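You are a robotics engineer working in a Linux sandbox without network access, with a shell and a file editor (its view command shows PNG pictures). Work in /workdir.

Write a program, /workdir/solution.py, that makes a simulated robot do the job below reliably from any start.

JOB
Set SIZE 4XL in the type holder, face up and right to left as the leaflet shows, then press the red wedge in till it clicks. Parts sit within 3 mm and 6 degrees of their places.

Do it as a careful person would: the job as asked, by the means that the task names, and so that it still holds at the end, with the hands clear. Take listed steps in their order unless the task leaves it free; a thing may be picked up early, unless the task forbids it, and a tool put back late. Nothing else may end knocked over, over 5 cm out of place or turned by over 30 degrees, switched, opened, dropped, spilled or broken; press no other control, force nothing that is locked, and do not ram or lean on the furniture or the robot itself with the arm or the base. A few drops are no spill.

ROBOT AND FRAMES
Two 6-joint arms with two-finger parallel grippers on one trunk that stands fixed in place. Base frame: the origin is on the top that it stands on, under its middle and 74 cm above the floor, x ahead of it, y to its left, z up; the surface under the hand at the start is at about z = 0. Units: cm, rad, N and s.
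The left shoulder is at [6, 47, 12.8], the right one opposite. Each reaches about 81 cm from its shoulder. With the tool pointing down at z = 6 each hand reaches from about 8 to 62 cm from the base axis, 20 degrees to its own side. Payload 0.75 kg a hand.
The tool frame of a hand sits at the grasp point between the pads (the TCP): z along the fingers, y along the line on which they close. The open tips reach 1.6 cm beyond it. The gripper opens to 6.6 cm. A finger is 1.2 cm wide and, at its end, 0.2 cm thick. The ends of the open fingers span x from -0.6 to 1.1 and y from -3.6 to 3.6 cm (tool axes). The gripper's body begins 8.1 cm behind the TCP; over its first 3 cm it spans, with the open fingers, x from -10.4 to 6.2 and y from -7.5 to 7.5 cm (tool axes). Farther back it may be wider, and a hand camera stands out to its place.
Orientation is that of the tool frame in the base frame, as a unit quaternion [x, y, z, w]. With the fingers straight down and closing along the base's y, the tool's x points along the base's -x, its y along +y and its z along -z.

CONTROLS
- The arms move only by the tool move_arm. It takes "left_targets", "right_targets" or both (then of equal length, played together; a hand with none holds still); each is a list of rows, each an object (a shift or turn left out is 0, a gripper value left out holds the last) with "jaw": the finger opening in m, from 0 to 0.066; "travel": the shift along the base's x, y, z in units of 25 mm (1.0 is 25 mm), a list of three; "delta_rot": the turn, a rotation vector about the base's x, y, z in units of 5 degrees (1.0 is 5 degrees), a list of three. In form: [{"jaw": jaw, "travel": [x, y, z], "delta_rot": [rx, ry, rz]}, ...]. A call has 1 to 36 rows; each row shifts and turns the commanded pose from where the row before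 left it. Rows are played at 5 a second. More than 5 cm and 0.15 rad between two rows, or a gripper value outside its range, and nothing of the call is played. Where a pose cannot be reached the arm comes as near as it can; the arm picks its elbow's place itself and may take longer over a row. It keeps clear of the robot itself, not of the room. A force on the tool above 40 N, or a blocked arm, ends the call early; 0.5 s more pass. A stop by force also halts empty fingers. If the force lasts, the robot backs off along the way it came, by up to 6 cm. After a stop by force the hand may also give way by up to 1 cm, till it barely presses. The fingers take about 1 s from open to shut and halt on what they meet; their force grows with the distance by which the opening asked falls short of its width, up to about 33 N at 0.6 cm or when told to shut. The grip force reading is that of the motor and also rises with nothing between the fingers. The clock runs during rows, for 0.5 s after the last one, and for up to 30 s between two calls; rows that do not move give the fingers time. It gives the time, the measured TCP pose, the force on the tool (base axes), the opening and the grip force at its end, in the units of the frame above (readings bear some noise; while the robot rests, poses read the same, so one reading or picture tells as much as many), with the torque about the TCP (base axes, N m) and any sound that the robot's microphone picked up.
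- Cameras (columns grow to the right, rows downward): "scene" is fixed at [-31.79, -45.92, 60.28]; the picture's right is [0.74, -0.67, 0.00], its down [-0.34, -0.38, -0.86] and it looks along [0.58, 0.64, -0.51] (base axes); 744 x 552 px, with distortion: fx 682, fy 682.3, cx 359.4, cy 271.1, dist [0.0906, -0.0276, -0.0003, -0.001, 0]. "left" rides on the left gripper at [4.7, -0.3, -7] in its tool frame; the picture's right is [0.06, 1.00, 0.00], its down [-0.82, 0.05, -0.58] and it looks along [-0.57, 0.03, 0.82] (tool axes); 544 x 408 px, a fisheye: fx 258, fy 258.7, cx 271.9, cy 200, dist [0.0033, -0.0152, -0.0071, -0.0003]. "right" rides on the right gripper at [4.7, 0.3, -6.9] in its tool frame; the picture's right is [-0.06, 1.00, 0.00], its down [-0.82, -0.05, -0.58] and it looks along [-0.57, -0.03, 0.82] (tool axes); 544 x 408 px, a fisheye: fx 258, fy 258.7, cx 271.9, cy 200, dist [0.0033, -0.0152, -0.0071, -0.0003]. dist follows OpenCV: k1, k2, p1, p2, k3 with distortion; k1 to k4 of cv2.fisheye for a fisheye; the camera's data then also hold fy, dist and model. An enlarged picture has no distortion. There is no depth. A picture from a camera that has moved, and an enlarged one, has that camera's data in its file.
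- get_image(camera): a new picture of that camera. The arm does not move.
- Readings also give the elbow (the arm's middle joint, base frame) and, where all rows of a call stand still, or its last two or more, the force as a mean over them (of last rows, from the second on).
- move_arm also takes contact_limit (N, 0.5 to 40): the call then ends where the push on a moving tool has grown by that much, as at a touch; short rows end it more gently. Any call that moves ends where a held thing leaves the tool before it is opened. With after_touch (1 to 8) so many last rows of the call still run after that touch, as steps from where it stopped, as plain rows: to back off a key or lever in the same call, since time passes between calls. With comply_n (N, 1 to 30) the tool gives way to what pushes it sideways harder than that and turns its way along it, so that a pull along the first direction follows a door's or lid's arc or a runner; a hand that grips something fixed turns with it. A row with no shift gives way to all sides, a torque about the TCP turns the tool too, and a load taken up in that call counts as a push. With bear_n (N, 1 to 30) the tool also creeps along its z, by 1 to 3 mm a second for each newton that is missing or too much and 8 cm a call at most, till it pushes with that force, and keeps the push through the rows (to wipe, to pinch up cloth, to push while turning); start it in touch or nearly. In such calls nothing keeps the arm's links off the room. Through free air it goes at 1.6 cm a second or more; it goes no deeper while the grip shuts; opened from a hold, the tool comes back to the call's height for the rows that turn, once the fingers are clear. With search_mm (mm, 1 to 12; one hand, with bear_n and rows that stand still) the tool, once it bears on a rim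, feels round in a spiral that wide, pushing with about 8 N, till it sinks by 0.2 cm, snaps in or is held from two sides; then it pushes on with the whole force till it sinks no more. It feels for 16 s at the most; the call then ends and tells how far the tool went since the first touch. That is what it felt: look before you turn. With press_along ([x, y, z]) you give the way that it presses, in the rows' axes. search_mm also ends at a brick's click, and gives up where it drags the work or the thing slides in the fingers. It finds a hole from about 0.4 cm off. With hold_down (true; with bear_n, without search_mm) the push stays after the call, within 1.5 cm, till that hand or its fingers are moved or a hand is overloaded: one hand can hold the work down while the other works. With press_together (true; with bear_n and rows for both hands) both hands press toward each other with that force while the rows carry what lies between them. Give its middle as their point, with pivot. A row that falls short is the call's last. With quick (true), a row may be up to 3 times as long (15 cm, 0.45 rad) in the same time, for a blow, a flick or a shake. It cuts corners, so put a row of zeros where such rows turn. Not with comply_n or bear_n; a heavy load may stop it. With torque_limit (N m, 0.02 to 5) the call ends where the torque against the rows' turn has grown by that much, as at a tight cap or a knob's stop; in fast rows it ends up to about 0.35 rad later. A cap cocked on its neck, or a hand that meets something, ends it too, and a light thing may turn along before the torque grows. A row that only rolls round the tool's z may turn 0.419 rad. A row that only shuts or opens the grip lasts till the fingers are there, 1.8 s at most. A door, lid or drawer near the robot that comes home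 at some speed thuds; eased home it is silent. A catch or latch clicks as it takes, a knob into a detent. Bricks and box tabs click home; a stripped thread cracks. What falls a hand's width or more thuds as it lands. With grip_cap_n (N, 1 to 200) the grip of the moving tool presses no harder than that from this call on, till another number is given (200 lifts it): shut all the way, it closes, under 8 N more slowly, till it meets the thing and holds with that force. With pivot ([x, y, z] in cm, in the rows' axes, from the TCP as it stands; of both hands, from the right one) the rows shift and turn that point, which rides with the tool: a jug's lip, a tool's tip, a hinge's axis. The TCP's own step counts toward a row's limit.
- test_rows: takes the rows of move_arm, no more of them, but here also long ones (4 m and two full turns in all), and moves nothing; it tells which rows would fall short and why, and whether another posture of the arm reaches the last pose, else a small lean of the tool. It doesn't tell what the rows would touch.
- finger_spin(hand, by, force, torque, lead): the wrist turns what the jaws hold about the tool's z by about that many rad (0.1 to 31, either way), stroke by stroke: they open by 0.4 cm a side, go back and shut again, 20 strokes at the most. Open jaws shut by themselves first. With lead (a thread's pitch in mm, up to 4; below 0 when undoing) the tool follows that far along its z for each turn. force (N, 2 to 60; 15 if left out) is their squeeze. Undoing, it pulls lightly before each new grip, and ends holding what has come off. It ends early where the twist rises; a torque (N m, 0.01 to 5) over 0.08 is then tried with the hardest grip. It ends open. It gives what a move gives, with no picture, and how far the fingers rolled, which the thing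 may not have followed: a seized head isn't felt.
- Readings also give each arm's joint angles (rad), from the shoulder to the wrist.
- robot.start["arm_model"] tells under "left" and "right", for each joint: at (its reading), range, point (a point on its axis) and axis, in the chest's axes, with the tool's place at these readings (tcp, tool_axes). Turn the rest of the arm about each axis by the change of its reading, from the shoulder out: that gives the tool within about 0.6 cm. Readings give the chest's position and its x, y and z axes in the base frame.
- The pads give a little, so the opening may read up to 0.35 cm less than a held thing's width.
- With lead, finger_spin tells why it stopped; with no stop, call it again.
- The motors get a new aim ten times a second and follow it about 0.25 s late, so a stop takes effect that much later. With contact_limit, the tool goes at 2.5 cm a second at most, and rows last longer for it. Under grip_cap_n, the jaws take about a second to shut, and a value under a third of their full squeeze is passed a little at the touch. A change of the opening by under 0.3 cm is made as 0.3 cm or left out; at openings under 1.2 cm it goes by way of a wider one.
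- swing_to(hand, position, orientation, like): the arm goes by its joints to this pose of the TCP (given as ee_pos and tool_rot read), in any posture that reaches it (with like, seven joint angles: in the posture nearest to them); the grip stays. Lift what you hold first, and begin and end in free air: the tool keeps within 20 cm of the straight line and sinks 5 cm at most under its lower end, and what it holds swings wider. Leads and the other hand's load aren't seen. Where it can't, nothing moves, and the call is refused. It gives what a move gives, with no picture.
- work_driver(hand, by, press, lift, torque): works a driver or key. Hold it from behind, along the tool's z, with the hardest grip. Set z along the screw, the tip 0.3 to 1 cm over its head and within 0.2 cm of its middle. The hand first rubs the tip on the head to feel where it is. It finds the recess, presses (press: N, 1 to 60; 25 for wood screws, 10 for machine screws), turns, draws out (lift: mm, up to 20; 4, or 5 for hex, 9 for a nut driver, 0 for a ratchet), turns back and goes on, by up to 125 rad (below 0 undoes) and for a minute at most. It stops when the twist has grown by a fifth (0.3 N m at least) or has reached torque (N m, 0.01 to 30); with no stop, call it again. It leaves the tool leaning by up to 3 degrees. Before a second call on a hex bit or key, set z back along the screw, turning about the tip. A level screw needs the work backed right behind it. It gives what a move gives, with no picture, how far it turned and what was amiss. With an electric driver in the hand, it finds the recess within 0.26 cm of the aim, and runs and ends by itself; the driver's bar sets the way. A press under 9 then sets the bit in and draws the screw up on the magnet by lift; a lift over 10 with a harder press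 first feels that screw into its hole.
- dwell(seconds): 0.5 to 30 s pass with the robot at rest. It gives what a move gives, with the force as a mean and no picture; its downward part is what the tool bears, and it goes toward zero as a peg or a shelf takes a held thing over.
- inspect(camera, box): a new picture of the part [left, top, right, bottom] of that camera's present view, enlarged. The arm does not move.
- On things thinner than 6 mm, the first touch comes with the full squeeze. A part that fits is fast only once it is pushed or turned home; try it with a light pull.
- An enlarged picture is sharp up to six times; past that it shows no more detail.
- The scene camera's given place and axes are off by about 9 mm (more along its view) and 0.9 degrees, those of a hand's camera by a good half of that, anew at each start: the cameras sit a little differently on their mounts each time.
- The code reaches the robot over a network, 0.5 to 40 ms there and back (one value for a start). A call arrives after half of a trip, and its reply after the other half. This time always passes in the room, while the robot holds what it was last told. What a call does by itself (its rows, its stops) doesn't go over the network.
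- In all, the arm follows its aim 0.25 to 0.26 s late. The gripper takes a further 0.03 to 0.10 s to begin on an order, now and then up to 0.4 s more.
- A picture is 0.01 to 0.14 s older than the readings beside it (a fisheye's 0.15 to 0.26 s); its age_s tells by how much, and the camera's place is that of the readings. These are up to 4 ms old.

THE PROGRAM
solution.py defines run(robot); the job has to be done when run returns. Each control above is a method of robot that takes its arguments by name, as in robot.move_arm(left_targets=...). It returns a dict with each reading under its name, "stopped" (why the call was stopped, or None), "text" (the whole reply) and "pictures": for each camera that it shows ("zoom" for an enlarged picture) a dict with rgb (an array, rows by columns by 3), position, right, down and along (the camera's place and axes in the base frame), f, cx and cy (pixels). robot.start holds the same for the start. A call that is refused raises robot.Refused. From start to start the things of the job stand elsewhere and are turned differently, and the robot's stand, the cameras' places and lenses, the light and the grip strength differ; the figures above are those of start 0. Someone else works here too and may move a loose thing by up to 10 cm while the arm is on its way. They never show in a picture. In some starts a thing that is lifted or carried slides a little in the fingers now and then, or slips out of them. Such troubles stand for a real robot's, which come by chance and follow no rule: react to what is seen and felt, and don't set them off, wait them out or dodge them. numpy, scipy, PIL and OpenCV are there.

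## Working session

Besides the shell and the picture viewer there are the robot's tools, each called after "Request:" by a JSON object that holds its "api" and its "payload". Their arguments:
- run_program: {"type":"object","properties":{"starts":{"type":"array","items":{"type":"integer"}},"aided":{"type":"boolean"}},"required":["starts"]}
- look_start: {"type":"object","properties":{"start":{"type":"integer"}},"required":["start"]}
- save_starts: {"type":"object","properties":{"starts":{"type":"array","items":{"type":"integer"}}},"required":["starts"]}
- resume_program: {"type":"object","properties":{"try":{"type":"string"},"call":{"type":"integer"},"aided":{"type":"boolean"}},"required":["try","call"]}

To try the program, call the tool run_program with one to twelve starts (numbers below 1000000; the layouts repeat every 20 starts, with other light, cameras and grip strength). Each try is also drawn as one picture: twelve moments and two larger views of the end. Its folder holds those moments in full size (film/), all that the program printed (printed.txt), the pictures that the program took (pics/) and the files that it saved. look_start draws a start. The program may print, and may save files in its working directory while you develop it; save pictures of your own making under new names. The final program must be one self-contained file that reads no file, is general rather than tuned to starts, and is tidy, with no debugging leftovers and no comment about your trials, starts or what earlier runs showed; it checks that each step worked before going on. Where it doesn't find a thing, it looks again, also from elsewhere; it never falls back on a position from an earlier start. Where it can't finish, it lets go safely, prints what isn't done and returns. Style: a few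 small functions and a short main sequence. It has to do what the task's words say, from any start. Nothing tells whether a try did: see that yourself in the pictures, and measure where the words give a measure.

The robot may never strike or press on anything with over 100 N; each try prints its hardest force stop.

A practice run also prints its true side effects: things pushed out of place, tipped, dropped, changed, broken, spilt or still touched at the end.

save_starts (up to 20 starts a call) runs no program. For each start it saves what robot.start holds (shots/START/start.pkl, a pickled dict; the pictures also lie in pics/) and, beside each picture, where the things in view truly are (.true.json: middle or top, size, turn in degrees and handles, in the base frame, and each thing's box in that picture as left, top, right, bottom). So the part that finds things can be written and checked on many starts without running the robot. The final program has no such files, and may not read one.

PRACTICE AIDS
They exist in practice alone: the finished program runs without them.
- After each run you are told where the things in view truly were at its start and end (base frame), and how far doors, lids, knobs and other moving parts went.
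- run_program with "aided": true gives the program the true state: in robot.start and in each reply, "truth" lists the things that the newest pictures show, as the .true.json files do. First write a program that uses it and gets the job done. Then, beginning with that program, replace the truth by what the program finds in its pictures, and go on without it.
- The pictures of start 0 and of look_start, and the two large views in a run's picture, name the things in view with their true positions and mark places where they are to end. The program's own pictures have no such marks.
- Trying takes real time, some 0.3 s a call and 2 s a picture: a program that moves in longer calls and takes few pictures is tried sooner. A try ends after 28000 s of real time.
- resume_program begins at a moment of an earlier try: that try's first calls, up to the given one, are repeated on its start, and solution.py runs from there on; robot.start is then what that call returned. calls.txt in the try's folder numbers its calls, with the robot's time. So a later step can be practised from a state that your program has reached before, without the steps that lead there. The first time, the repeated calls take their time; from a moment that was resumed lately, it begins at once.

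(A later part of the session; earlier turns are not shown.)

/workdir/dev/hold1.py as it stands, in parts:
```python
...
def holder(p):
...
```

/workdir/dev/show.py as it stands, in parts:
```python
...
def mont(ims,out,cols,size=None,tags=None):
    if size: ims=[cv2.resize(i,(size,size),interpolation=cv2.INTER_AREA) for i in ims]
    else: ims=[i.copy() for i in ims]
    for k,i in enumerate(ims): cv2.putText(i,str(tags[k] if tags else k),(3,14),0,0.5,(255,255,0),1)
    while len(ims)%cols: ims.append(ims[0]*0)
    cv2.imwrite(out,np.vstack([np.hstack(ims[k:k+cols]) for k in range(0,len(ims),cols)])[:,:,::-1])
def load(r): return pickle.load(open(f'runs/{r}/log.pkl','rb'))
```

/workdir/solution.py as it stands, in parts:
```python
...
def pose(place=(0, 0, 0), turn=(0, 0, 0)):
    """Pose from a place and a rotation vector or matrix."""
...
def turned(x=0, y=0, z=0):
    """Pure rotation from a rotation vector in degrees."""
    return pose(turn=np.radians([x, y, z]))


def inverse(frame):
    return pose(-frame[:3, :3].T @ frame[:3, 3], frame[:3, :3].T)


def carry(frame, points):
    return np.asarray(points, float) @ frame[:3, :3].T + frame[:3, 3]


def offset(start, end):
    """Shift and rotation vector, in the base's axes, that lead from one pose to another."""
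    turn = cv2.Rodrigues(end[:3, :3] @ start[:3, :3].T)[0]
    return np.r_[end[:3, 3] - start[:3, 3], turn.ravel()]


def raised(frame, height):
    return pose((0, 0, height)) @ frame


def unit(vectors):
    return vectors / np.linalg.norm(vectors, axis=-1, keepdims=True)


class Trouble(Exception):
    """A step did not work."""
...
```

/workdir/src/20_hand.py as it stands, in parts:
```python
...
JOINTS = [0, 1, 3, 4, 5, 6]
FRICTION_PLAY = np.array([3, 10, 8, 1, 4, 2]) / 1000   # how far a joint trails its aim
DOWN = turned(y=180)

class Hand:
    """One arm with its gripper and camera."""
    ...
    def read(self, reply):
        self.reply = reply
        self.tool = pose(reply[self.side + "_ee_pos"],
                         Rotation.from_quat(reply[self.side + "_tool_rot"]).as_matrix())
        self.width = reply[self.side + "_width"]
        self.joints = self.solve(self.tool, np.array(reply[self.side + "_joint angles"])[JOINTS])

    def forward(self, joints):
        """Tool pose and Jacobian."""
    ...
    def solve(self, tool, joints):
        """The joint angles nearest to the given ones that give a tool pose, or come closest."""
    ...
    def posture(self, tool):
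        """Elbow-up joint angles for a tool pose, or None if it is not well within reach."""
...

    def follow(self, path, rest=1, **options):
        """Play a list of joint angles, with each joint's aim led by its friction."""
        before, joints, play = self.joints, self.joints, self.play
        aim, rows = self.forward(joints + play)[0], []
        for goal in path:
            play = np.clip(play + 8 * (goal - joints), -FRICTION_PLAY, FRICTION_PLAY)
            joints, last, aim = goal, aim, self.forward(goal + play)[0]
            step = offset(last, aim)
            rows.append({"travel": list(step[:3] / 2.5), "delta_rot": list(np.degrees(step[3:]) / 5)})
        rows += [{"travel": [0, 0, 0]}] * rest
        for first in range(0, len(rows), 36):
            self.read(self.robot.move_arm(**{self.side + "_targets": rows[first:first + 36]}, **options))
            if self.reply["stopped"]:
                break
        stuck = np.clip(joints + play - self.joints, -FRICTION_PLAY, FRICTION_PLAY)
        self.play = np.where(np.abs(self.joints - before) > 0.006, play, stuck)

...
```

Request:
{"api": "run_program", "payload": {"starts": [0,3]}}

```text
start 0: the program ran to its end; ended at 254 s after 110 calls; force stops 0; side effects: none; picture: runs/009_start0/film.png
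truly, at the start (base frame, cm): letter s type middle [33.0, -24.3, 1.2], turned -104.0 degrees; letter i type middle [42.0, 26.6, 1.2], turned -101.0 degrees; letter z type middle [18.9, -9.3, 1.2], turned 29.0 degrees; letter e type middle [39.5, 36.1, 1.2], turned 9.0 degrees; blank type middle [39.4, 30.0, 1.0], turned 103.0 degrees; figure four type middle [37.5, -11.5, 1.2], turned 95.0 degrees; letter x type middle [17.9, 35.4, 2.4], turned -108.0 degrees; letter l type middle [28.7, -14.0, 1.2], turned -75.0 degrees; locking wedge middle [15.7, 9.7, 2.0], turned -42.0 degrees; letter t type middle [32.5, -8.3, 2.4], turned -90.0 degrees; type stick middle [32.5, -12.5, 0.9], turned -90.0 degrees; type stick middle [23.0, -12.5, 0.9], turned -90.0 degrees; type stick middle [32.5, 30.5, 0.9], turned -90.0 degrees; sample label middle [39.0, 9.0, 0.1], turned -87.0 degrees; letter m type middle [16.6, 31.4, 2.4], turned -108.0 degrees; type stick middle [16.6, 31.4, 0.9], turned -108.0 degrees
truly, at the end (base frame, cm): letter s type middle [33.0, -24.3, 1.2], turned -104.0 degrees; letter i type middle [42.0, 26.6, 1.2], turned -101.0 degrees; letter z type middle [18.9, -9.3, 1.2], turned 29.0 degrees; letter e type middle [39.5, 36.1, 1.2], turned 9.0 degrees; blank type middle [39.4, 30.0, 1.0], turned 103.0 degrees; figure four type middle [37.5, -11.5, 1.2], turned 95.0 degrees; letter x type middle [17.9, 35.4, 2.4], turned -108.0 degrees; letter l type middle [28.7, -14.0, 1.2], turned -75.0 degrees; locking wedge middle [15.7, 9.7, 2.0], turned -42.0 degrees; sample label middle [39.0, 9.0, 0.1], turned -87.0 degrees; type stick middle [32.5, 30.5, 0.9], turned -90.0 degrees; letter m type middle [16.6, 31.4, 2.4], turned -108.0 degrees; type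 stick middle [16.6, 31.4, 0.9], turned -108.0 degrees; lower die middle [32.0, -40.3, 3.7], turned -90.0 degrees; edge guide middle [22.2, -43.0, 1.0], turned 0.0 degrees; letter t type middle [32.5, -8.3, 2.4], turned -90.0 degrees
r [-0.4  0.3  3.8]  | -3.0 0.6 0.8 | -0.2 0.1 0.6 | 1.0 0.3 -0.9 | 0.9 -0.2 0.5 | 0.6 -0.5 -0.9  down | 0.3 -1.3 -1.6 | 0.6 -1.2 0.1 | 0.3 -1.7 -0.4 [-0.2  0.2 -0.2]
r [-0.4  0.3  3.8]  | -1.3 1.8 17.3 | -0.9 -0.2 -0.3 | 0.2 0.2 0.2 | 1.2 -0.1 -0.3 | 0.1 -0.9 1.0  down | 0.1 -1.5 0.1 | 0.1 -1.2 0.6 | 0.1 -1.3 -0.8 [0.2 0.1 0.3]
r [-0.3  0.4  3.7]  | 2.5 0.0 15.6 | 0.2 0.3 0.7 | -0.6 0.6 -0.3 | 0.4 -0.4 0.7 | 0.2 -0.6 -1.0  down | 0.1 -0.6 -2.1 | 0.1 -1.0 -3.2 | 0.3 -0.4 -1.1 [0.1 0.2 0.3]
r [-0.3  0.5  3.7]  | -2.7 3.6 17.6 | 0.5 -1.0 -0.8 | 0.5 0.5 0.5 | -0.6 1.0 0.2 | -0.1 -0.6 -0.2  down | 0.3 -0.7 -0.1 | 0.3 -0.2 0.7 | 0.5 -0.1 -0.4 [ 0.3 -0.3  0.2]
r [0.2 0.4 2.7]  | -0.8 -1.3 5.6 | -0.2 -0.1 0.1 | -0.7 -0.2 -0.8 | -0.3 -0.2 0.3 | 1.0 0.6 0.8  down | 0.6 -0.0 1.2 | 0.7 0.1 0.7 | 0.5 -0.2 0.6 [-0.2  0.3  0.3]
r [-0.4  0.3  3.9]  | -0.9 2.5 5.3 | -1.1 0.6 -1.2 | -0.2 -0.5 0.3 | 1.1 0.3 -0.1 | -1.4 0.7 -0.5  down | -1.6 -0.2 -1.7 | -1.4 0.2 -0.3 | -1.7 0.1 0.2 [-0.1  0.2  0.2]
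l [-0.4 -0.3  3.9]  | -0.7 -3.3 3.4 | -0.1 0.4 0.4 | -1.1 1.3 -0.3 | 0.3 -1.4 0.8 | 1.7 -0.1 -0.8  down | 1.8 -0.7 -1.1 | 1.6 -0.1 -1.8 | 1.2 0.3 -1.3 [-0.2 -0.1  0. ]
l [-0.4 -0.3  3.8]  | -1.3 -0.7 14.7 | -1.7 -0.1 0.3 | 0.4 0.6 -0.6 | 0.1 -0.1 1.2 | -0.3 -1.3 -0.2  down | 0.1 -0.5 -0.7 | 0.0 -0.4 -1.0 | 0.6 0.1 -0.4 [0.  0.3 0.1]
l [-0.3 -0.4  3.8]  | 0.9 -0.5 13.8 | 0.7 0.2 1.6 | -0.5 0.8 -1.3 | -1.6 -0.3 0.1 | 1.9 0.5 0.7  down | 2.4 -0.4 0.1 | 2.1 0.0 0.2 | 2.1 -0.1 -0.4 [ 0.2  0.4 -0.3]
l [-0.3 -0.4  3.7]  | -1.1 -0.4 15.1 | 0.1 -0.9 -0.7 | -0.9 0.4 -0.4 | -0.4 0.3 0.4 | -0.3 -1.1 -1.8  down | 0.3 -0.9 -0.9 | 0.3 -0.0 -1.8 | 0.5 -0.2 -1.4 [ 0.2  0.2 -0.4]
l [-0.3 -0.4  3.6]  | -2.1 1.0 12.1 | -0.8 0.2 -0.3 | 0.3 0.2 1.1 | -0.0 -0.2 -0.7 | -0.3 -0.6 0.2  down | -0.5 -0.8 0.2 | -0.7 0.0 -0.2 | -0.5 -0.3 -0.3 [-0.1 -0.2 -0.4]
l [ 0.  -0.5  3. ]  | -0.1 1.6 8.7 | 0.7 0.4 -0.3 | 0.4 -0.6 0.0 | -0.1 1.1 2.1 | 0.7 0.3 -2.8  down | 0.8 0.2 -2.0 | 0.3 0.6 -1.4 | 0.6 0.6 -2.5 [ 0.3  0.2 -0. ]

start 3: the program ran to its end; ended at 256 s after 110 calls; force stops 0; side effects: none; picture: runs/009_start3/film.png
truly, at the start (base frame, cm): letter s type middle [39.7, -28.3, 1.2], turned 43.0 degrees; letter i type middle [36.4, 22.6, 1.2], turned 161.0 degrees; letter z type middle [27.5, -10.2, 1.2], turned -64.0 degrees; letter e type middle [30.4, 28.9, 2.4], turned 84.0 degrees; blank type middle [29.9, 24.7, 2.2], turned -96.0 degrees; figure four type middle [39.7, -16.8, 1.2], turned 156.0 degrees; letter x type middle [14.7, 28.3, 1.2], turned -141.0 degrees; letter l type middle [26.8, -20.6, 1.2], turned -165.0 degrees; locking wedge middle [15.5, 2.4, 2.0], turned -144.0 degrees; letter t type middle [32.5, -13.3, 2.4], turned -90.0 degrees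; type stick middle [29.9, 24.7, 0.9], turned -96.0 degrees; type stick middle [32.5, -17.5, 0.9], turned -90.0 degrees; letter m type middle [23.0, 25.5, 2.4], turned -90.0 degrees; type stick middle [23.0, 25.5, 0.9], turned -90.0 degrees; type stick middle [23.0, -17.5, 0.9], turned -90.0 degrees; sample label middle [39.0, 4.0, 0.1], turned -87.0 degrees
truly, at the end (base frame, cm): letter s type middle [39.7, -28.3, 1.2], turned 43.0 degrees; letter i type middle [36.4, 22.6, 1.2], turned 161.0 degrees; letter z type middle [27.5, -10.2, 1.2], turned -64.0 degrees; letter e type middle [30.4, 28.9, 2.4], turned 84.0 degrees; blank type middle [29.9, 24.7, 2.2], turned -96.0 degrees; figure four type middle [39.7, -16.8, 1.2], turned 156.0 degrees; letter x type middle [14.7, 28.3, 1.2], turned -141.0 degrees; letter l type middle [26.8, -20.6, 1.2], turned -165.0 degrees; locking wedge middle [15.5, 2.4, 2.0], turned -144.0 degrees; letter m type middle [23.0, 25.5, 2.4], turned -90.0 degrees; type stick middle [29.9, 24.7, 0.9], turned -96.0 degrees; type stick middle [23.0, 25.5, 0.9], turned -90.0 degrees; sample label middle [39.0, 4.0, 0.1], turned -87.0 degrees; lower die middle [32.0, -45.3, 3.7], turned -90.0 degrees; press ram middle [32.0, -49.8, 5.8], turned -90.0 degrees; type stick middle [23.0, -17.5, 0.9], turned -90.0 degrees
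r [-0.4  0.3  3.8]  | -1.7 3.6 3.3 | 0.6 -0.5 0.7 | 0.3 -0.1 0.0 | -0.2 0.2 -0.7 | 0.4 -0.5 0.0  down | 0.3 -0.5 0.6 | 0.3 -0.3 -0.4 | 0.4 -0.4 0.4 [0.2 0.  0.1]
r [-0.4  0.3  3.7]  | -2.0 1.5 17.3 | -0.2 -0.4 0.6 | -0.6 0.3 0.6 | 0.1 -0.0 -0.3 | 0.1 -0.7 -0.8  down | 0.2 -0.5 0.3 | 0.1 -0.9 0.4 | 0.3 -0.6 -0.8 [ 0.2  0.2 -0.2]
r [-0.3  0.4  3.7]  | 0.9 0.2 14.2 | 0.1 0.2 -0.5 | 0.1 1.3 0.2 | -0.3 0.6 0.3 | -0.2 -1.0 -0.5  down | 0.3 -0.7 -0.4 | 0.3 -0.8 -0.6 | 0.1 -1.3 -0.2 [-0.1 -0.1  0.1]
r [-0.3  0.4  3.7]  | -1.9 1.6 14.5 | -0.7 0.3 0.1 | 0.4 -0.3 -0.5 | 0.1 -0.0 -0.9 | 0.1 -0.4 0.8  down | -0.1 -0.8 1.0 | 0.1 -0.8 0.9 | 0.3 -0.7 0.3 [-0.2  0.  -0.1]
r [0.2 0.4 2.6]  | -0.5 -0.4 5.0 | -0.3 -0.2 0.8 | -0.4 0.5 0.2 | 0.5 0.1 -0.6 | -1.2 0.2 -0.3  down | -0.7 0.3 0.6 | -0.9 0.1 0.4 | -0.6 0.1 -0.2 [ 0.2  0.3 -0.3]
r [-0.4  0.3  3.9]  | -1.3 3.1 3.8 | -0.8 -0.9 -0.5 | 1.0 0.2 1.3 | 0.1 -0.0 -0.9 | -1.2 -0.7 -1.5  down | -0.9 -0.4 0.5 | -0.8 -0.4 -0.1 | -0.7 -0.1 -0.1 [-0.2  0.2  0.3]
l [-0.4 -0.3  3.9]  | -1.5 -1.6 2.5 | 0.9 0.5 1.2 | -0.1 -0.2 -0.7 | -0.1 -0.3 0.2 | -0.6 1.0 -0.7  down | -0.3 0.7 0.0 | -0.2 1.1 -1.0 | -0.4 1.3 -2.0 [0.2 0.1 0. ]
l [-0.4 -0.3  3.8]  | -0.6 -0.5 16.3 | -1.3 1.2 -0.3 | 0.0 -0.5 1.1 | 0.2 -0.2 -2.2 | 0.3 0.2 1.8  down | 0.6 0.4 1.3 | 0.3 1.1 0.2 | 0.4 0.4 0.9 [ 0.  -0.2 -0.1]
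l [-0.3 -0.4  3.8]  | 0.9 -0.6 14.5 | -0.2 0.0 0.9 | 0.8 1.3 -0.2 | -0.5 -1.4 -0.5 | 0.2 0.7 0.2  down | 0.4 0.1 0.7 | 0.5 0.4 0.3 | 0.2 0.5 -0.2 [-0.   0.2 -0.2]
l [-0.3 -0.4  3.7]  | -1.6 -0.5 13.3 | -0.2 0.7 0.6 | 0.3 0.7 -0.5 | -1.2 -0.0 1.5 | -0.2 -0.2 -0.2  down | -0.2 0.1 -0.7 | 0.2 -0.1 -0.2 | 0.3 0.1 -0.4 [-0.3  0.2  0.2]
l [-0.3 -0.4  3.6]  | -2.8 -0.4 12.3 | 0.6 0.7 -1.1 | -0.1 0.2 1.3 | -0.3 -0.4 0.0 | -0.1 1.0 -0.8  down | 0.2 0.7 -0.3 | 0.4 0.5 -0.6 | 0.2 1.1 -1.3 [0. 0. 0.]
l [ 0.  -0.5  3.1]  | 0.0 1.5 7.7 | 0.3 0.4 -1.0 | -0.4 -0.7 1.4 | 0.1 -0.7 -0.3 | 0.8 -0.2 -0.7  down | 0.8 -0.3 0.2 | 0.7 0.4 0.8 | 0.4 0.6 0.9 [0.2 0.1 0.2]
```

```bash
cd /workdir
cat > /tmp/a.py <<'E'
import pickle,numpy as np,cv2,sys
sys.path.insert(0,'dev'); from show import mont
from scipy.spatial.transform import Rotation as Rot
ims=[]
for s in (0,2,3,7):
    st=pickle.load(open(f'shots/{s}/start.pkl','rb')); c=st['pictures']['scene']; im=c['rgb'].copy()
    R=np.array([c['right'],c['down'],c['along']]); K=np.array([[c['f'],0,c['cx']],[0,c['fy'],c['cy']],[0,0,1]])
    def px(P): return cv2.projectPoints((np.array(P,float)-c['position'])@R.T,np.zeros(3),np.zeros(3),K,np.array(c['dist']))[0][:,0].astype(np.int32)
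    for z in range(0,60,10):
        cv2.polylines(im,[px([(4*np.cos(a),4*np.sin(a),z) for a in np.arange(0,6.3,.3)])],True,(255,255,0))
    for side in('left','right'):
        p=np.array(st[side+'_ee_pos']); r=Rot.from_quat(st[side+'_tool_rot'])
        for z in(-8.1,):
            cv2.polylines(im,[px(p+r.apply([(-10.4,-7.5,z),(6.2,-7.5,z),(6.2,7.5,z),(-10.4,7.5,z)]))],True,(255,0,255))
    ims.append(im)
mont(ims,'dev/a.png',2)
E
python /tmp/a.py
```

```text
(no output)
```

View /workdir/dev/a.png

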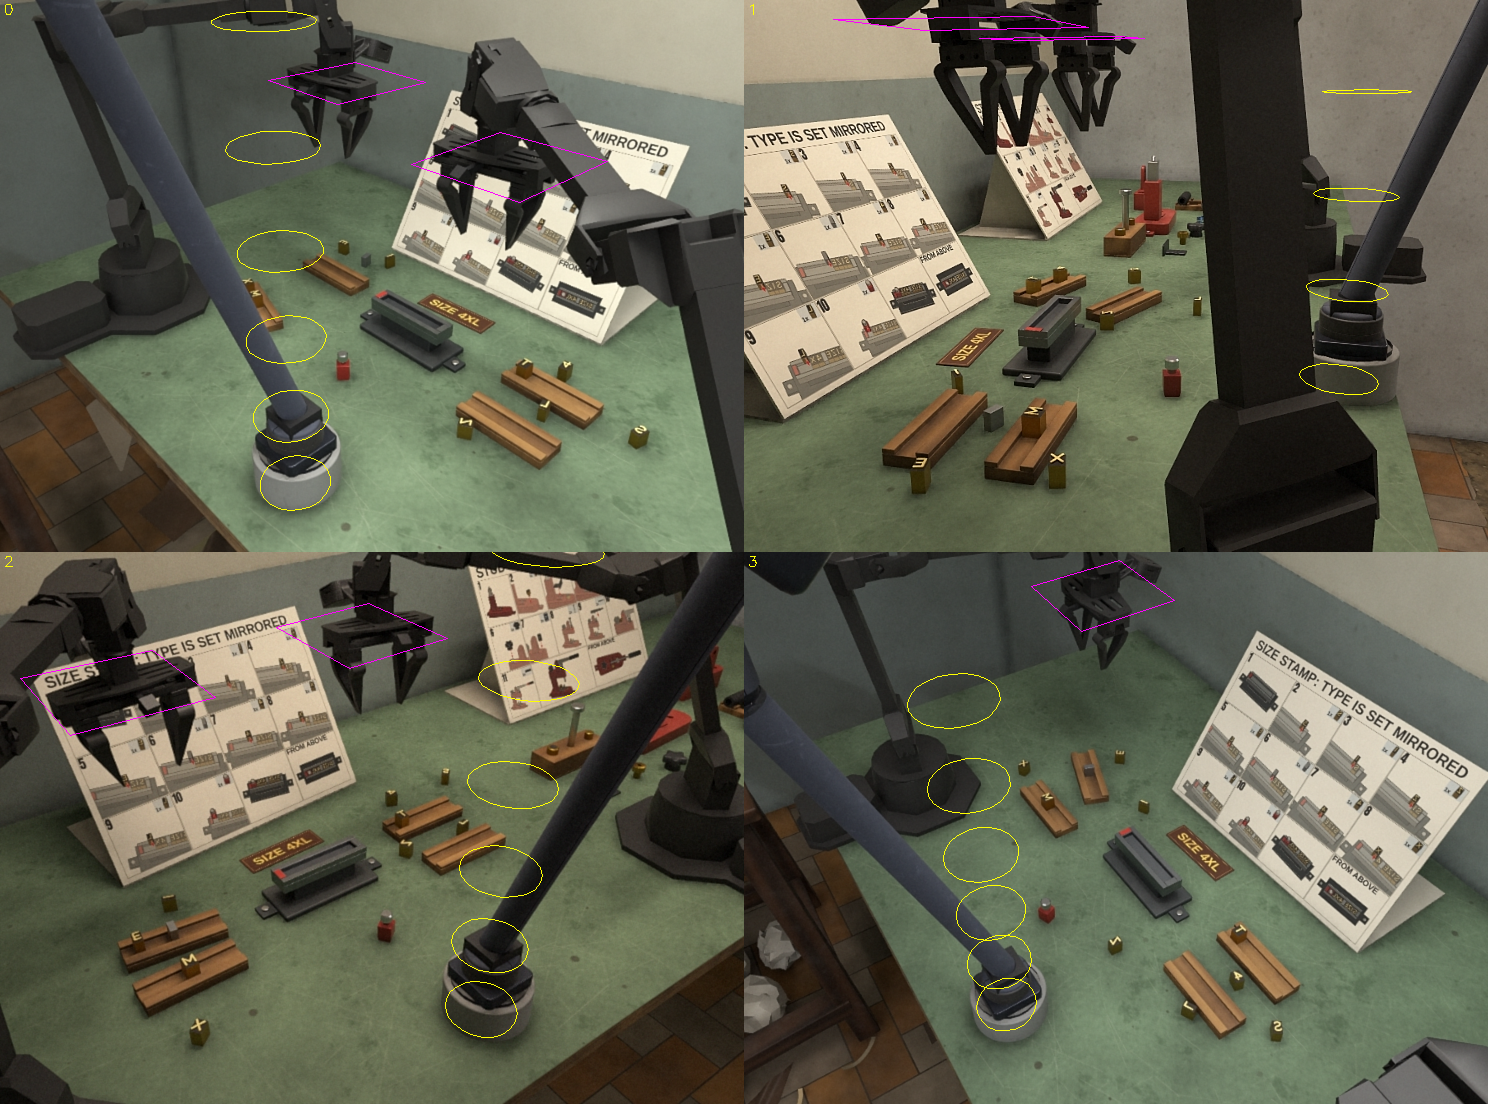

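```bash
cd /workdir; python - <<'E'
s=open('src/20_hand.py').read()
a=s.index("    def follow("); 
s=s[:a]+'''    def follow(self, path, **options):
        """Play a list of joint angles, with each joint's aim led by its friction."""
        joints = self.joints
        aim, rows = self.forward(joints + self.play)[0], []
        for goal in path:
            self.play = np.clip(self.play + 4 * (goal - joints), -FRICTION_PLAY, FRICTION_PLAY)
            joints, last, aim = goal, aim, self.forward(goal + self.play)[0]
            step = offset(last, aim)
            rows.append({"travel": list(step[:3] / 2.5), "delta_rot": list(np.degrees(step[3:]) / 5)})
        rows.append(STILL)
        for first in range(0, len(rows), 36):
            self.read(self.robot.move_arm(**{self.side + "_targets": rows[first:first + 36]}, **options))
            if self.reply["stopped"]:
                self.play = np.zeros(6)
                break

    def move(self, tool, pace=2.5, **options):
        """Move the TCP along a straight line, by about pace per row."""
        near = np.linalg.norm(offset(self.tool, tool)[3:]) < 0.3
        goal = self.solve(tool, self.joints) if near else self.posture(tool)
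        if goal is None:
            raise Trouble("a pose is out of reach")
        shift = tool[:3, 3] - self.tool[:3, 3]
        count = int(max(np.linalg.norm(shift) / pace, np.abs(goal - self.joints)[3:].sum() / 0.1)) + 1
        path = []
        for share in np.arange(1, count + 1) / count:
            joints = self.joints + share * (goal - self.joints)
            turn = self.forward(joints)[0][:3, :3]
            path.append(self.solve(pose(self.tool[:3, 3] + share * shift, turn), joints))
        self.follow(path, **options)

    def shift(self, by, pace=2.5, **options):
        self.move(pose(by) @ self.tool, pace, **options)

    def settle(self, tool, within, tries=8):
        """Come to rest within the given distances (tool axes) of a pose in free air.

        Joints stick, so each try backs all of them off and comes in the same way,
        from above, with the aim corrected by the last miss.
        """
        jacobian = self.forward(self.joints)[1]
        up = np.sign(np.linalg.solve(jacobian, [0, 0, 1, 0, 0, 0]))
        against = -np.sign(jacobian[:2, 0] @ jacobian[:2, 3])
        back = BACK_OFF * [1, up[1], up[2], against, up[4], 1]
        for attempt in range(tries):
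            miss = offset(self.tool, tool)
            miss[3:] *= np.abs(miss[3:]) > 0.008
            if attempt and (np.abs(miss[:3] @ tool[:3, :3]) < within).all() and np.abs(miss[3:]).max() < 0.02:
                return
            miss *= 1 if attempt < 2 else 0.75
            goal = self.solve(pose(self.tool[:3, 3] + miss[:3], pose(turn=miss[3:])[:3, :3] @ self.tool[:3, :3]),
                              self.joints)
            self.follow([(self.joints + goal + back) / 2] + [goal + back * share for share in (1, 1, .75, .5, .25, 0)])

    def jaw(self, width):
        self.read(self.robot.move_arm(**{self.side + "_targets": [{"jaw": width / 100}, STILL]}))

    def picture(self, box):
        reply = self.robot.inspect(camera=self.side, box=box)
        self.read(reply)
        view = View(reply["pictures"]["zoom"], self.tool @ self.mount @ inverse(self.tool))
        for side in (1, -1):
            view.hide(carry(self.tool, finger_corners(side, self.width, 5)))
        return view

'''
s=s.replace('''FRICTION_PLAY = np.array([3, 10, 8, 1, 4, 2]) / 1000   # how far a joint trails its aim
''','''FRICTION_PLAY = np.array([3, 13, 5, 1, 4, 2]) / 1000    # how far a joint trails its aim
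BACK_OFF = np.array([12, 28, 24, 20, 22, 16]) / 1000    # enough to unstick each joint
STILL = {"travel": [0, 0, 0]}
''')
open('src/20_hand.py','w').write(s)
E
cat > src/30_view.py <<'E'

# ---------------------------------------------------------------- pictures

class View:
    """An enlarged picture with its camera, and a mask of what is hidden in it."""

    def __init__(self, picture, correction):
        self.rgb, self.f = picture["rgb"], picture["f"]
        self.centre = np.array([picture["cx"], picture["cy"]])
        axes = Rotation.from_matrix(np.transpose([picture["right"], picture["down"], picture["along"]]))
        self.camera = correction @ pose(picture["position"], axes.as_matrix())
        self.eye = self.camera[:3, 3]
        self.logs = cv2.GaussianBlur(np.log(self.rgb.astype(np.float32) + 20), (0, 0), 0.8)
        self.shown = np.ones(self.rgb.shape[:2], np.float32)

    def pixels(self, points):
        local = (points - self.eye) @ self.camera[:3, :3]
        return local[..., :2] / np.maximum(local[..., 2:], 0.5) * self.f + self.centre

    def hide(self, corners):
        """Mask what a convex body covers."""
        hull = cv2.convexHull(self.pixels(corners).astype(np.int32))
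        cv2.fillConvexPoly(self.shown, hull, 0)
        cv2.polylines(self.shown, [hull], True, 0, 7)

    def shows(self, points):
        return sample(self.shown, self.pixels(points)[None])[0] > 0.99


def sample(image, pixels):
    return cv2.remap(image, pixels.astype(np.float32), None, cv2.INTER_LINEAR)


def along_lines(lines, gap):
    """Points on straight edges, each with its edge's direction, as an n x 2 x 3 array."""
    edges = []
    for start, end in np.array(lines, float):
        count = max(3, int(np.linalg.norm(end - start) / gap))
        edges += [(start + share * (end - start), unit(end - start)) for share in np.linspace(0, 1, count + 2)[1:-1]]
    return np.array(edges)


def cross_sections(view, frame, edges, span):
    """For each edge point: its pixel, its normal, the contrast along that normal and whether it shows."""
    points = carry(frame, edges[:, 0])
    pixels = view.pixels(points)
    tangents = unit(view.pixels(carry(frame, edges[:, 0] + 0.01 * edges[:, 1])) - pixels)
    normals = tangents[:, ::-1] * [1, -1]
    line = pixels[:, None] + normals[:, None] * np.arange(-span - 1, span + 2)[:, None]
    colours = sum(sample(view.logs, line + tangents[:, None] * aside) for aside in (-3, -1.5, 0, 1.5, 3)) / 5
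    contrast = np.linalg.norm(colours[:, 2:] - colours[:, :-2], axis=2)
    usable = sample(view.shown, line) > 0.99
    return pixels, normals, contrast * (usable[:, 2:] & usable[:, :-2]), usable[:, span + 1]


def nearest_edges(view, frame, edges, span):
    """The picture's edge next to each edge point: its pixel, its normal and a weight."""
    pixels, normals, contrast, shown = cross_sections(view, frame, edges, span + 1)
    before, here, after = contrast[:, :-2], contrast[:, 1:-1], contrast[:, 2:]
    peaks = here * (here >= before) * (here >= after) * (before * after > 0)
    steps = np.arange(-span, span + 1)
    best = np.argmax(np.minimum(peaks, 0.25) * np.exp(-(steps / span) ** 2), axis=1)
    low, peak, high = (values[np.arange(len(best)), best] for values in (before, peaks, after))
    distance = steps[best] + np.clip(0.5 * (low - high) / np.minimum(low - 2 * peak + high, -1e-6), -0.5, 0.5)
    return pixels + normals * distance[:, None], normals, np.clip((peak - 0.03) / 0.12, 0, 1) * shown, shown


def fit(view, frame, edges, doubt, spans=(8, 6, 4, 3, 2)):
    """Refine a pose so that its edges lie on the picture's. Returns it with the share that do.

    doubt is how far the pose may be off, along and about its own axes.
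    """
    change, stiffness = np.zeros(6), np.diag(4 / np.square(doubt))
    for span in spans:
        found, normals, weights, shown = nearest_edges(view, frame @ pose(change[:3], change[3:]), edges, span)

        def misses(trial):
            points = carry(frame @ pose(trial[:3], trial[3:]), edges[:, 0])
            return ((view.pixels(points) - found) * normals).sum(axis=1)

        for _ in range(3):
            miss = misses(change)
            slopes = np.array([(misses(change + 1e-4 * step) - miss) / 1e-4 for step in np.eye(6)])
            weighted = slopes * weights / (1 + (miss / (0.3 * span)) ** 2)
            change = change - np.linalg.solve(weighted @ slopes.T + stiffness, weighted @ miss + stiffness @ change)
    agree = weights * (np.abs(misses(change)) < 1.2)
    return frame @ pose(change[:3], change[3:]), agree.sum() / max(shown.sum(), len(edges) / 4)


def slide(view, frame, edges, reach):
    """Shift a pose across the view, by up to reach pixels, to where its edges meet most contrast."""
    span = int(1.5 * reach)
    _, normals, contrast, shown = cross_sections(view, frame, edges, span)
    contrast = cv2.dilate(np.minimum(contrast, 0.2), np.ones((1, 3)))
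    shifts = np.array(list(itertools.product(range(-reach, reach + 1, 2), repeat=2)))
    scores = contrast[np.arange(len(edges)), np.rint(shifts @ normals.T).astype(int) + span].mean(axis=1)
    depth = np.median((carry(frame, edges[:, 0]) - view.eye) @ view.camera[:3, 2])
    return pose(view.camera[:3, :2] @ shifts[np.argmax(scores)] * depth / view.f) @ frame, scores.max()


def farther(view, frame, point, factor):
    """The pose moved along the line of sight to one of its points."""
    return pose((carry(frame, point) - view.eye) * (factor - 1)) @ frame


# ---------------------------------------------------------------- the fingers

TIP = 1.6    # from the TCP to the fingertips


def finger_corners(side, width, length):
    """Corners of the last part of a finger in the tool frame: four at the tip, four farther back."""
    inner = width / 2 - 0.01
    tip = np.array([(0.5, inner, TIP), (-0.5, inner, TIP), (0.5, inner + 0.155, TIP), (-0.5, inner + 0.155, TIP)])
    flare = np.array([(0.194, 0.092, -1), (-0.335, 0.092, -1), (0.194, 0.459, -1), (-0.335, 0.459, -1)])
    return np.r_[tip, tip + length * flare] * [1, side, 1]


def calibrate(hand):
    """Find from the fingertips where the hand's camera really sits."""
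    hand.jaw(4)
    view = View(hand.robot.inspect(camera=hand.side, box=[190, 85, 354, 249])["pictures"]["zoom"], np.eye(4))
    view.logs = np.minimum(view.logs, np.percentile(view.logs, 3, axis=(0, 1)).astype(np.float32) + 0.7)
    fingers = [finger_corners(side, hand.width, 1.5) for side in (1, -1)]
    edges = along_lines([finger[pair] for finger in fingers for pair in ([0, 1], [0, 2], [1, 5], [2, 6])], 0.08)
    guesses = [slide(view, farther(view, hand.tool, (0, 0, TIP), factor), edges, 110)[0]
               for factor in np.arange(0.76, 1.28, 0.02)]
    seen, quality = max((fit(view, guess, edges, [1, 1, 1, .005, .005, .005]) for guess in guesses),
                        key=lambda result: result[1])
    hand.mount = inverse(seen) @ hand.tool
    return quality

E
cat > src/50_plan.py <<'E'

# ---------------------------------------------------------------- room for the gripper

BODY = np.array([(x, y, -8.1) for x in (-3, 3) for y in (-7.5, 0, 7.5)]
                + [(x, y, z) for x, z in ((6.2, -6), (6.2, -9), (-10.4, -9.5), (-6, -8.5)) for y in (-3, 3)])
WIDE_BOX = [162, 0, 382, 220]
SIGHT = turned(y=-12) @ pose((0, 0, 0))


def clear(tool, holder=None):
    """Whether the gripper's body keeps off the table's things, the mast and the leaflet."""
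    x, y, z = carry(tool, BODY).T
    leaflet = 35 if holder is None else holder[0, 3] + 16
    return bool((z > 6).all()
                and (np.hypot(x + 0.4 * np.maximum(z - 9, 0), y) > np.where(z < 12, 6.5, 4.5)).all()
                and ((z > 30) | (x < leaflet + 0.65 * z - 2)).all())


def viewpoints(hand, point, distance, holder=None):
    """Tool poses from which the camera looks down on a point, the handiest first."""
    options = []
    for lean, yaw in itertools.product((0, 15, -15, 28), range(-180, 180, 30)):
        camera = turned(z=yaw) @ turned(y=-lean) @ DOWN
        tool = pose(point) @ camera @ turned(y=-12) @ pose((0, 0, -distance)) @ turned(y=12) @ pose((-4.7, 0, 7))
        joints = hand.posture(tool)
        if joints is not None and clear(tool, holder):
            options.append((abs(lean) / 8 + abs(joints[5] - hand.joints[5]), tool))
    return [tool for _, tool in sorted(options, key=lambda option: option[0])]

E
cat > dev/exp4.py <<'E'

import pickle
LOG=[]
def shot(h,box,tag):
    r=h.robot.inspect(camera=h.side,box=box); h.read(r); p=r['pictures']['zoom']
    p=dict(p); p['rgb']=cv2.imencode('.png',p['rgb'])[1]
    LOG.append(dict(tag=tag,side=h.side,pic=p,tool=h.tool,width=h.width,mount=h.mount,truth=r.get('truth')))
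def park(h): h.move(pose((22,h.sign*33,24))@DOWN)
def run(robot):
    np.set_printoptions(precision=2,suppress=True,linewidth=200)
    L,R=Hand(robot,'left'),Hand(robot,'right')
    T={t['name']:t for t in robot.start['truth']}
    for h in(L,R):
        q=calibrate(h); print(h.side,round(q,2),h.mount[:3,3],end=' '); shot(h,[190,85,354,249],'cal'); h.jaw(6.6); park(h)
    for h,cells in((L,[(42,34),(25,34),(9,30),(9,16),(25,17),(42,17),(42,0)]),(R,[(42,-34),(25,-34),(9,-30),(9,-16),(25,-17),(42,-17),(25,0),(12,0)])):
        for c in cells:
            v=viewpoints(h,(*c,2),30)
            if not v: print('none',c); continue
            h.move(v[0]); shot(h,WIDE_BOX,'survey'); T.update({t['name']:t for t in LOG[-1]['truth']})
        for n,t in T.items():
            if (n[-4:]=='type' or 'wedge' in n) and (t['centre'][1]>0)==(h is L) and n[7:9] not in('m ','t '):
                v=viewpoints(h,np.array(t['centre'])+[0,0,1],16)
                if not v: print('none',n); continue
                h.move(raised(v[0],4)); h.move(v[0]); shot(h,[212,30,332,150],n); h.shift((0,0,4))
        park(h)
    pickle.dump(LOG,open('log.pkl','wb'))
E
cat src/[1-5]*.py dev/exp4.py > solution.py; python -c "import solution"
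```

```text
(no output)
```

Request:
{"api": "run_program", "payload": {"starts": [1,5,8,15], "aided": true}}

```text
start 1: the program crashed; ended at 2 s after 3 calls; force stops 0; side effects: none; picture: runs/010_start1/film.png
truly, at the start (base frame, cm): letter s type middle [18.0, -32.9, 1.2], turned 132.0 degrees; letter i type middle [28.8, 14.0, 1.2], turned 142.0 degrees; letter z type middle [3.6, -20.7, 1.2], turned 158.0 degrees; letter e type middle [22.6, 23.5, 1.2], turned -67.0 degrees; blank type middle [18.5, 17.4, 1.0], turned 16.0 degrees; figure four type middle [28.2, -23.4, 2.4], turned 90.0 degrees; letter x type middle [13.9, 27.6, 1.2], turned -120.0 degrees; letter l type middle [5.4, -29.3, 1.2], turned -53.0 degrees; locking wedge middle [7.8, -3.7, 2.0], turned 37.0 degrees; type leaflet middle [45.5, 0.7, 13.3], turned -88.0 degrees; letter t type middle [28.1, -19.2, 2.4], turned -90.0 degrees; type stick middle [28.2, -23.4, 0.9], turned -90.0 degrees; sample label middle [29.0, -6.0, 0.1], turned -87.0 degrees; type stick middle [22.5, 15.5, 0.9], turned -90.0 degrees; letter m type middle [13.0, 15.5, 2.4], turned -90.0 degrees; type stick middle [13.0, -27.5, 0.9], turned -90.0 degrees
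truly, at the end (base frame, cm): letter s type middle [18.0, -32.9, 1.2], turned 132.0 degrees; letter i type middle [28.8, 14.0, 1.2], turned 142.0 degrees; letter z type middle [3.6, -20.7, 1.2], turned 158.0 degrees; letter e type middle [22.6, 23.5, 1.2], turned -67.0 degrees; blank type middle [18.5, 17.4, 1.0], turned 16.0 degrees; figure four type middle [28.2, -23.4, 2.4], turned 90.0 degrees; letter x type middle [13.9, 27.6, 1.2], turned -120.0 degrees; letter l type middle [5.4, -29.3, 1.2], turned -53.0 degrees; locking wedge middle [7.8, -3.7, 2.0], turned 37.0 degrees; type leaflet middle [45.5, 0.7, 13.3], turned -88.0 degrees; letter t type middle [28.1, -19.2, 2.4], turned -90.0 degrees; type stick middle [28.2, -23.4, 0.9], turned -90.0 degrees; sample label middle [29.0, -6.0, 0.1], turned -87.0 degrees; type stick middle [22.5, 15.5, 0.9], turned -90.0 degrees; letter m type middle [13.0, 15.5, 2.4], turned -90.0 degrees; type stick middle [13.0, -27.5, 0.9], turned -90.0 degrees
left 0.99 [-0.32  0.29  0.22] Traceback (most recent call last):
  File "<frozen runpy>", line 203, in _run_module_as_main
  File "<frozen runpy>", line 88, in _run_code
  File "solution.py", line 365, in run
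    q=calibrate(h); print(h.side,round(q,2),h.mount[:3,3],end=' '); shot(h,[190,85,354,249],'cal'); h.jaw(6.6); park(h)
                                                                    ~~~~^^^^^^^^^^^^^^^^^^^^^^^^^^
  File "solution.py", line 356, in shot
    r=h.robot.inspect(camera=h.side,box=box); h.read(r); p=r['pictures']['zoom']
                                              ~~~~~~^^^
  File "solution.py", line 86, in read
    self.tool = pose(reply[self.side + "_ee_pos"],
                     ~~~~~^^^^^^^^^^^^^^^^^^^^^^^
KeyError: 'left_ee_pos'

start 5: the program crashed; ended at 2 s after 3 calls; force stops 0; side effects: none; picture: runs/010_start5/film.png
truly, at the start (base frame, cm): letter s type middle [37.0, -34.2, 1.2], turned -56.0 degrees; letter i type middle [30.4, 6.4, 1.2], turned 95.0 degrees; letter z type middle [15.3, -12.0, 1.2], turned -131.0 degrees; letter e type middle [33.0, 22.1, 1.2], turned 122.0 degrees; blank type middle [30.2, 18.1, 0.5], turned -159.0 degrees; figure four type middle [35.0, -29.2, 1.2], turned -108.0 degrees; letter x type middle [21.8, 26.5, 1.2], turned 43.0 degrees; letter l type middle [22.9, -27.2, 1.2], turned -156.0 degrees; locking wedge middle [20.8, 2.6, 2.0], turned 81.0 degrees; type leaflet middle [48.3, 4.6, 13.3], turned -92.0 degrees; type stick middle [25.9, 15.6, 0.9], turned -73.0 degrees; letter t type middle [27.5, -23.3, 2.4], turned -90.0 degrees; letter m type middle [18.0, 15.5, 2.4], turned -90.0 degrees; sample label middle [34.0, -6.0, 0.1], turned -87.0 degrees; type stick middle [18.0, 15.5, 0.9], turned -90.0 degrees; type stick middle [27.5, -27.5, 0.9], turned -90.0 degrees
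truly, at the end (base frame, cm): letter s type middle [37.0, -34.2, 1.2], turned -56.0 degrees; letter i type middle [30.4, 6.4, 1.2], turned 95.0 degrees; letter z type middle [15.3, -12.0, 1.2], turned -131.0 degrees; letter e type middle [33.0, 22.1, 1.2], turned 122.0 degrees; blank type middle [30.2, 18.1, 0.5], turned -159.0 degrees; figure four type middle [35.0, -29.2, 1.2], turned -108.0 degrees; letter x type middle [21.8, 26.5, 1.2], turned 43.0 degrees; letter l type middle [22.9, -27.2, 1.2], turned -156.0 degrees; locking wedge middle [20.8, 2.6, 2.0], turned 81.0 degrees; type leaflet middle [48.3, 4.6, 13.3], turned -92.0 degrees; type stick middle [25.9, 15.6, 0.9], turned -73.0 degrees; letter t type middle [27.5, -23.3, 2.4], turned -90.0 degrees; letter m type middle [18.0, 15.5, 2.4], turned -90.0 degrees; sample label middle [34.0, -6.0, 0.1], turned -87.0 degrees; type stick middle [18.0, 15.5, 0.9], turned -90.0 degrees; type stick middle [27.5, -27.5, 0.9], turned -90.0 degrees
left 0.96 [ 0.17  0.07 -0.34] Traceback (most recent call last):
  File "<frozen runpy>", line 203, in _run_module_as_main
  File "<frozen runpy>", line 88, in _run_code
  File "solution.py", line 365, in run
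    q=calibrate(h); print(h.side,round(q,2),h.mount[:3,3],end=' '); shot(h,[190,85,354,249],'cal'); h.jaw(6.6); park(h)
                                                                    ~~~~^^^^^^^^^^^^^^^^^^^^^^^^^^
  File "solution.py", line 356, in shot
    r=h.robot.inspect(camera=h.side,box=box); h.read(r); p=r['pictures']['zoom']
                                              ~~~~~~^^^
  File "solution.py", line 86, in read
    self.tool = pose(reply[self.side + "_ee_pos"],
                     ~~~~~^^^^^^^^^^^^^^^^^^^^^^^
KeyError: 'left_ee_pos'

start 8: the program crashed; ended at 2 s after 3 calls; force stops 0; side effects: none; picture: runs/010_start8/film.png
truly, at the start (base frame, cm): letter s type middle [32.8, -23.5, 1.2], turned -141.0 degrees; letter i type middle [32.8, 19.4, 0.9], turned -98.0 degrees; letter z type middle [28.8, -3.8, 1.2], turned -74.0 degrees; letter e type middle [33.3, 37.2, 1.2], turned -116.0 degrees; blank type middle [32.8, 31.8, 1.0], turned 141.0 degrees; figure four type middle [35.4, -17.6, 2.4], turned 91.0 degrees; letter x type middle [20.2, 28.6, 1.2], turned 9.0 degrees; letter l type middle [21.1, -12.3, 1.2], turned 142.0 degrees; locking wedge middle [27.0, 19.6, 2.0], turned -34.0 degrees; letter t type middle [36.7, -8.3, 2.4], turned -98.0 degrees; type stick middle [36.1, -12.4, 0.9], turned -98.0 degrees; type stick middle [28.0, -12.5, 0.9], turned -90.0 degrees; sample label middle [44.0, 9.0, 0.1], turned -87.0 degrees; type stick middle [37.5, 30.5, 0.9], turned -90.0 degrees; type leaflet middle [60.9, 10.8, 13.3], turned -94.0 degrees; letter m type middle [19.6, 20.7, 2.4], turned -112.0 degrees
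truly, at the end (base frame, cm): letter s type middle [32.8, -23.5, 1.2], turned -141.0 degrees; letter i type middle [32.8, 19.4, 0.9], turned -98.0 degrees; letter z type middle [28.8, -3.8, 1.2], turned -74.0 degrees; letter e type middle [33.3, 37.2, 1.2], turned -116.0 degrees; blank type middle [32.8, 31.8, 1.0], turned 141.0 degrees; figure four type middle [35.4, -17.6, 2.4], turned 91.0 degrees; letter x type middle [20.2, 28.6, 1.2], turned 9.0 degrees; letter l type middle [21.1, -12.3, 1.2], turned 142.0 degrees; locking wedge middle [27.0, 19.6, 2.0], turned -34.0 degrees; letter t type middle [36.7, -8.3, 2.4], turned -98.0 degrees; type stick middle [36.1, -12.4, 0.9], turned -98.0 degrees; type stick middle [28.0, -12.5, 0.9], turned -90.0 degrees; sample label middle [44.0, 9.0, 0.1], turned -87.0 degrees; type stick middle [37.5, 30.5, 0.9], turned -90.0 degrees; type leaflet middle [60.9, 10.8, 13.3], turned -94.0 degrees; letter m type middle [19.6, 20.7, 2.4], turned -112.0 degrees
left 1.0 [-0.54  0.37  0.42] Traceback (most recent call last):
  File "<frozen runpy>", line 203, in _run_module_as_main
  File "<frozen runpy>", line 88, in _run_code
  File "solution.py", line 365, in run
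    q=calibrate(h); print(h.side,round(q,2),h.mount[:3,3],end=' '); shot(h,[190,85,354,249],'cal'); h.jaw(6.6); park(h)
                                                                    ~~~~^^^^^^^^^^^^^^^^^^^^^^^^^^
  File "solution.py", line 356, in shot
    r=h.robot.inspect(camera=h.side,box=box); h.read(r); p=r['pictures']['zoom']
                                              ~~~~~~^^^
  File "solution.py", line 86, in read
    self.tool = pose(reply[self.side + "_ee_pos"],
                     ~~~~~^^^^^^^^^^^^^^^^^^^^^^^
KeyError: 'left_ee_pos'

start 15: the program crashed; ended at 2 s after 3 calls; force stops 0; side effects: none; picture: runs/010_start15/film.png
truly, at the start (base frame, cm): letter s type middle [22.6, -27.7, 1.2], turned 59.0 degrees; letter i type middle [32.8, 18.6, 1.2], turned -115.0 degrees; letter z type middle [16.7, -13.5, 1.2], turned -13.0 degrees; letter e type middle [20.6, 32.2, 1.2], turned -172.0 degrees; blank type middle [31.4, 23.5, 1.0], turned -16.0 degrees; figure four type middle [36.0, -19.9, 1.2], turned -106.0 degrees; letter x type middle [10.5, 27.8, 1.2], turned 156.0 degrees; letter l type middle [6.2, -17.9, 2.5], turned 97.0 degrees; locking wedge middle [9.5, 11.8, 2.0], turned 64.0 degrees; letter t type middle [27.5, -18.3, 2.4], turned -90.0 degrees; type leaflet middle [48.5, 8.2, 13.3], turned -90.0 degrees; sample label middle [34.0, -1.0, 0.1], turned -87.0 degrees; type stick middle [27.5, 20.5, 0.9], turned -90.0 degrees; type stick middle [27.5, -22.5, 0.9], turned -90.0 degrees; letter m type middle [11.2, 22.0, 2.4], turned -117.0 degrees; type stick middle [7.0, -15.9, 0.9], turned -112.0 degrees
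truly, at the end (base frame, cm): letter s type middle [22.6, -27.7, 1.2], turned 59.0 degrees; letter i type middle [32.8, 18.6, 1.2], turned -115.0 degrees; letter z type middle [16.7, -13.5, 1.2], turned -13.0 degrees; letter e type middle [20.6, 32.2, 1.2], turned -172.0 degrees; blank type middle [31.4, 23.5, 1.0], turned -16.0 degrees; figure four type middle [36.0, -19.9, 1.2], turned -106.0 degrees; letter x type middle [10.5, 27.8, 1.2], turned 156.0 degrees; letter l type middle [6.2, -17.9, 2.5], turned 97.0 degrees; locking wedge middle [9.5, 11.8, 2.0], turned 64.0 degrees; letter t type middle [27.5, -18.3, 2.4], turned -90.0 degrees; type leaflet middle [48.5, 8.2, 13.3], turned -90.0 degrees; sample label middle [34.0, -1.0, 0.1], turned -87.0 degrees; type stick middle [27.5, 20.5, 0.9], turned -90.0 degrees; type stick middle [27.5, -22.5, 0.9], turned -90.0 degrees; letter m type middle [11.2, 22.0, 2.4], turned -117.0 degrees; type stick middle [7.0, -15.9, 0.9], turned -112.0 degrees
left 0.89 [-0.53  0.1  -0.04] Traceback (most recent call last):
  File "<frozen runpy>", line 203, in _run_module_as_main
  File "<frozen runpy>", line 88, in _run_code
  File "solution.py", line 365, in run
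    q=calibrate(h); print(h.side,round(q,2),h.mount[:3,3],end=' '); shot(h,[190,85,354,249],'cal'); h.jaw(6.6); park(h)
                                                                    ~~~~^^^^^^^^^^^^^^^^^^^^^^^^^^
  File "solution.py", line 356, in shot
    r=h.robot.inspect(camera=h.side,box=box); h.read(r); p=r['pictures']['zoom']
                                              ~~~~~~^^^
  File "solution.py", line 86, in read
    self.tool = pose(reply[self.side + "_ee_pos"],
                     ~~~~~^^^^^^^^^^^^^^^^^^^^^^^
KeyError: 'left_ee_pos'
```

```bash
cd /workdir; python - <<'E'
s=open('src/20_hand.py').read()
s=s.replace('''        reply = self.robot.inspect(camera=self.side, box=box)
        self.read(reply)
        view = View(reply["pictures"]["zoom"], self.tool @ self.mount @ inverse(self.tool))
''','''        picture = self.robot.inspect(camera=self.side, box=box)["pictures"]["zoom"]
        view = View(picture, self.tool @ self.mount @ inverse(self.tool))
''')
open('src/20_hand.py','w').write(s)
E
sed -i 's/ h.read(r);//' dev/exp4.py; cat src/[1-5]*.py dev/exp4.py > solution.py
```

```text
(no output)
```

Request:
{"api": "run_program", "payload": {"starts": [1], "aided": true}}

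```text
start 1: the program ran to its end; ended at 93 s after 78 calls; force stops 0; side effects: none; picture: runs/011_start1/film.png
truly, at the start (base frame, cm): letter s type middle [18.0, -32.9, 1.2], turned 132.0 degrees; letter i type middle [28.8, 14.0, 1.2], turned 142.0 degrees; letter z type middle [3.6, -20.7, 1.2], turned 158.0 degrees; letter e type middle [22.6, 23.5, 1.2], turned -67.0 degrees; blank type middle [18.5, 17.4, 1.0], turned 16.0 degrees; figure four type middle [28.2, -23.4, 2.4], turned 90.0 degrees; letter x type middle [13.9, 27.6, 1.2], turned -120.0 degrees; letter l type middle [5.4, -29.3, 1.2], turned -53.0 degrees; locking wedge middle [7.8, -3.7, 2.0], turned 37.0 degrees; type leaflet middle [45.5, 0.7, 13.3], turned -88.0 degrees; letter t type middle [28.1, -19.2, 2.4], turned -90.0 degrees; type stick middle [28.2, -23.4, 0.9], turned -90.0 degrees; sample label middle [29.0, -6.0, 0.1], turned -87.0 degrees; type stick middle [22.5, 15.5, 0.9], turned -90.0 degrees; letter m type middle [13.0, 15.5, 2.4], turned -90.0 degrees; type stick middle [13.0, -27.5, 0.9], turned -90.0 degrees
truly, at the end (base frame, cm): letter s type middle [18.0, -32.9, 1.2], turned 132.0 degrees; letter i type middle [28.8, 14.0, 1.2], turned 142.0 degrees; letter z type middle [3.6, -20.7, 1.2], turned 158.0 degrees; letter e type middle [22.6, 23.5, 1.2], turned -67.0 degrees; blank type middle [18.5, 17.4, 1.0], turned 16.0 degrees; figure four type middle [28.2, -23.4, 2.4], turned 90.0 degrees; letter x type middle [13.9, 27.6, 1.2], turned -120.0 degrees; letter l type middle [5.4, -29.3, 1.2], turned -53.0 degrees; locking wedge middle [7.8, -3.7, 2.0], turned 37.0 degrees; type stick middle [13.0, -27.5, 0.9], turned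 -90.0 degrees; type stick middle [28.2, -23.4, 0.9], turned -90.0 degrees; letter t type middle [28.1, -19.2, 2.4], turned -90.0 degrees; type stick middle [22.5, 15.5, 0.9], turned -90.0 degrees; letter m type middle [13.0, 15.5, 2.4], turned -90.0 degrees; lower die middle [22.0, -55.3, 3.7], turned -90.0 degrees; type stick middle [13.0, 15.5, 0.9], turned -90.0 degrees
left 0.99 [-0.32  0.28  0.22] right 0.94 [-0.15  0.17  0.2 ]
```

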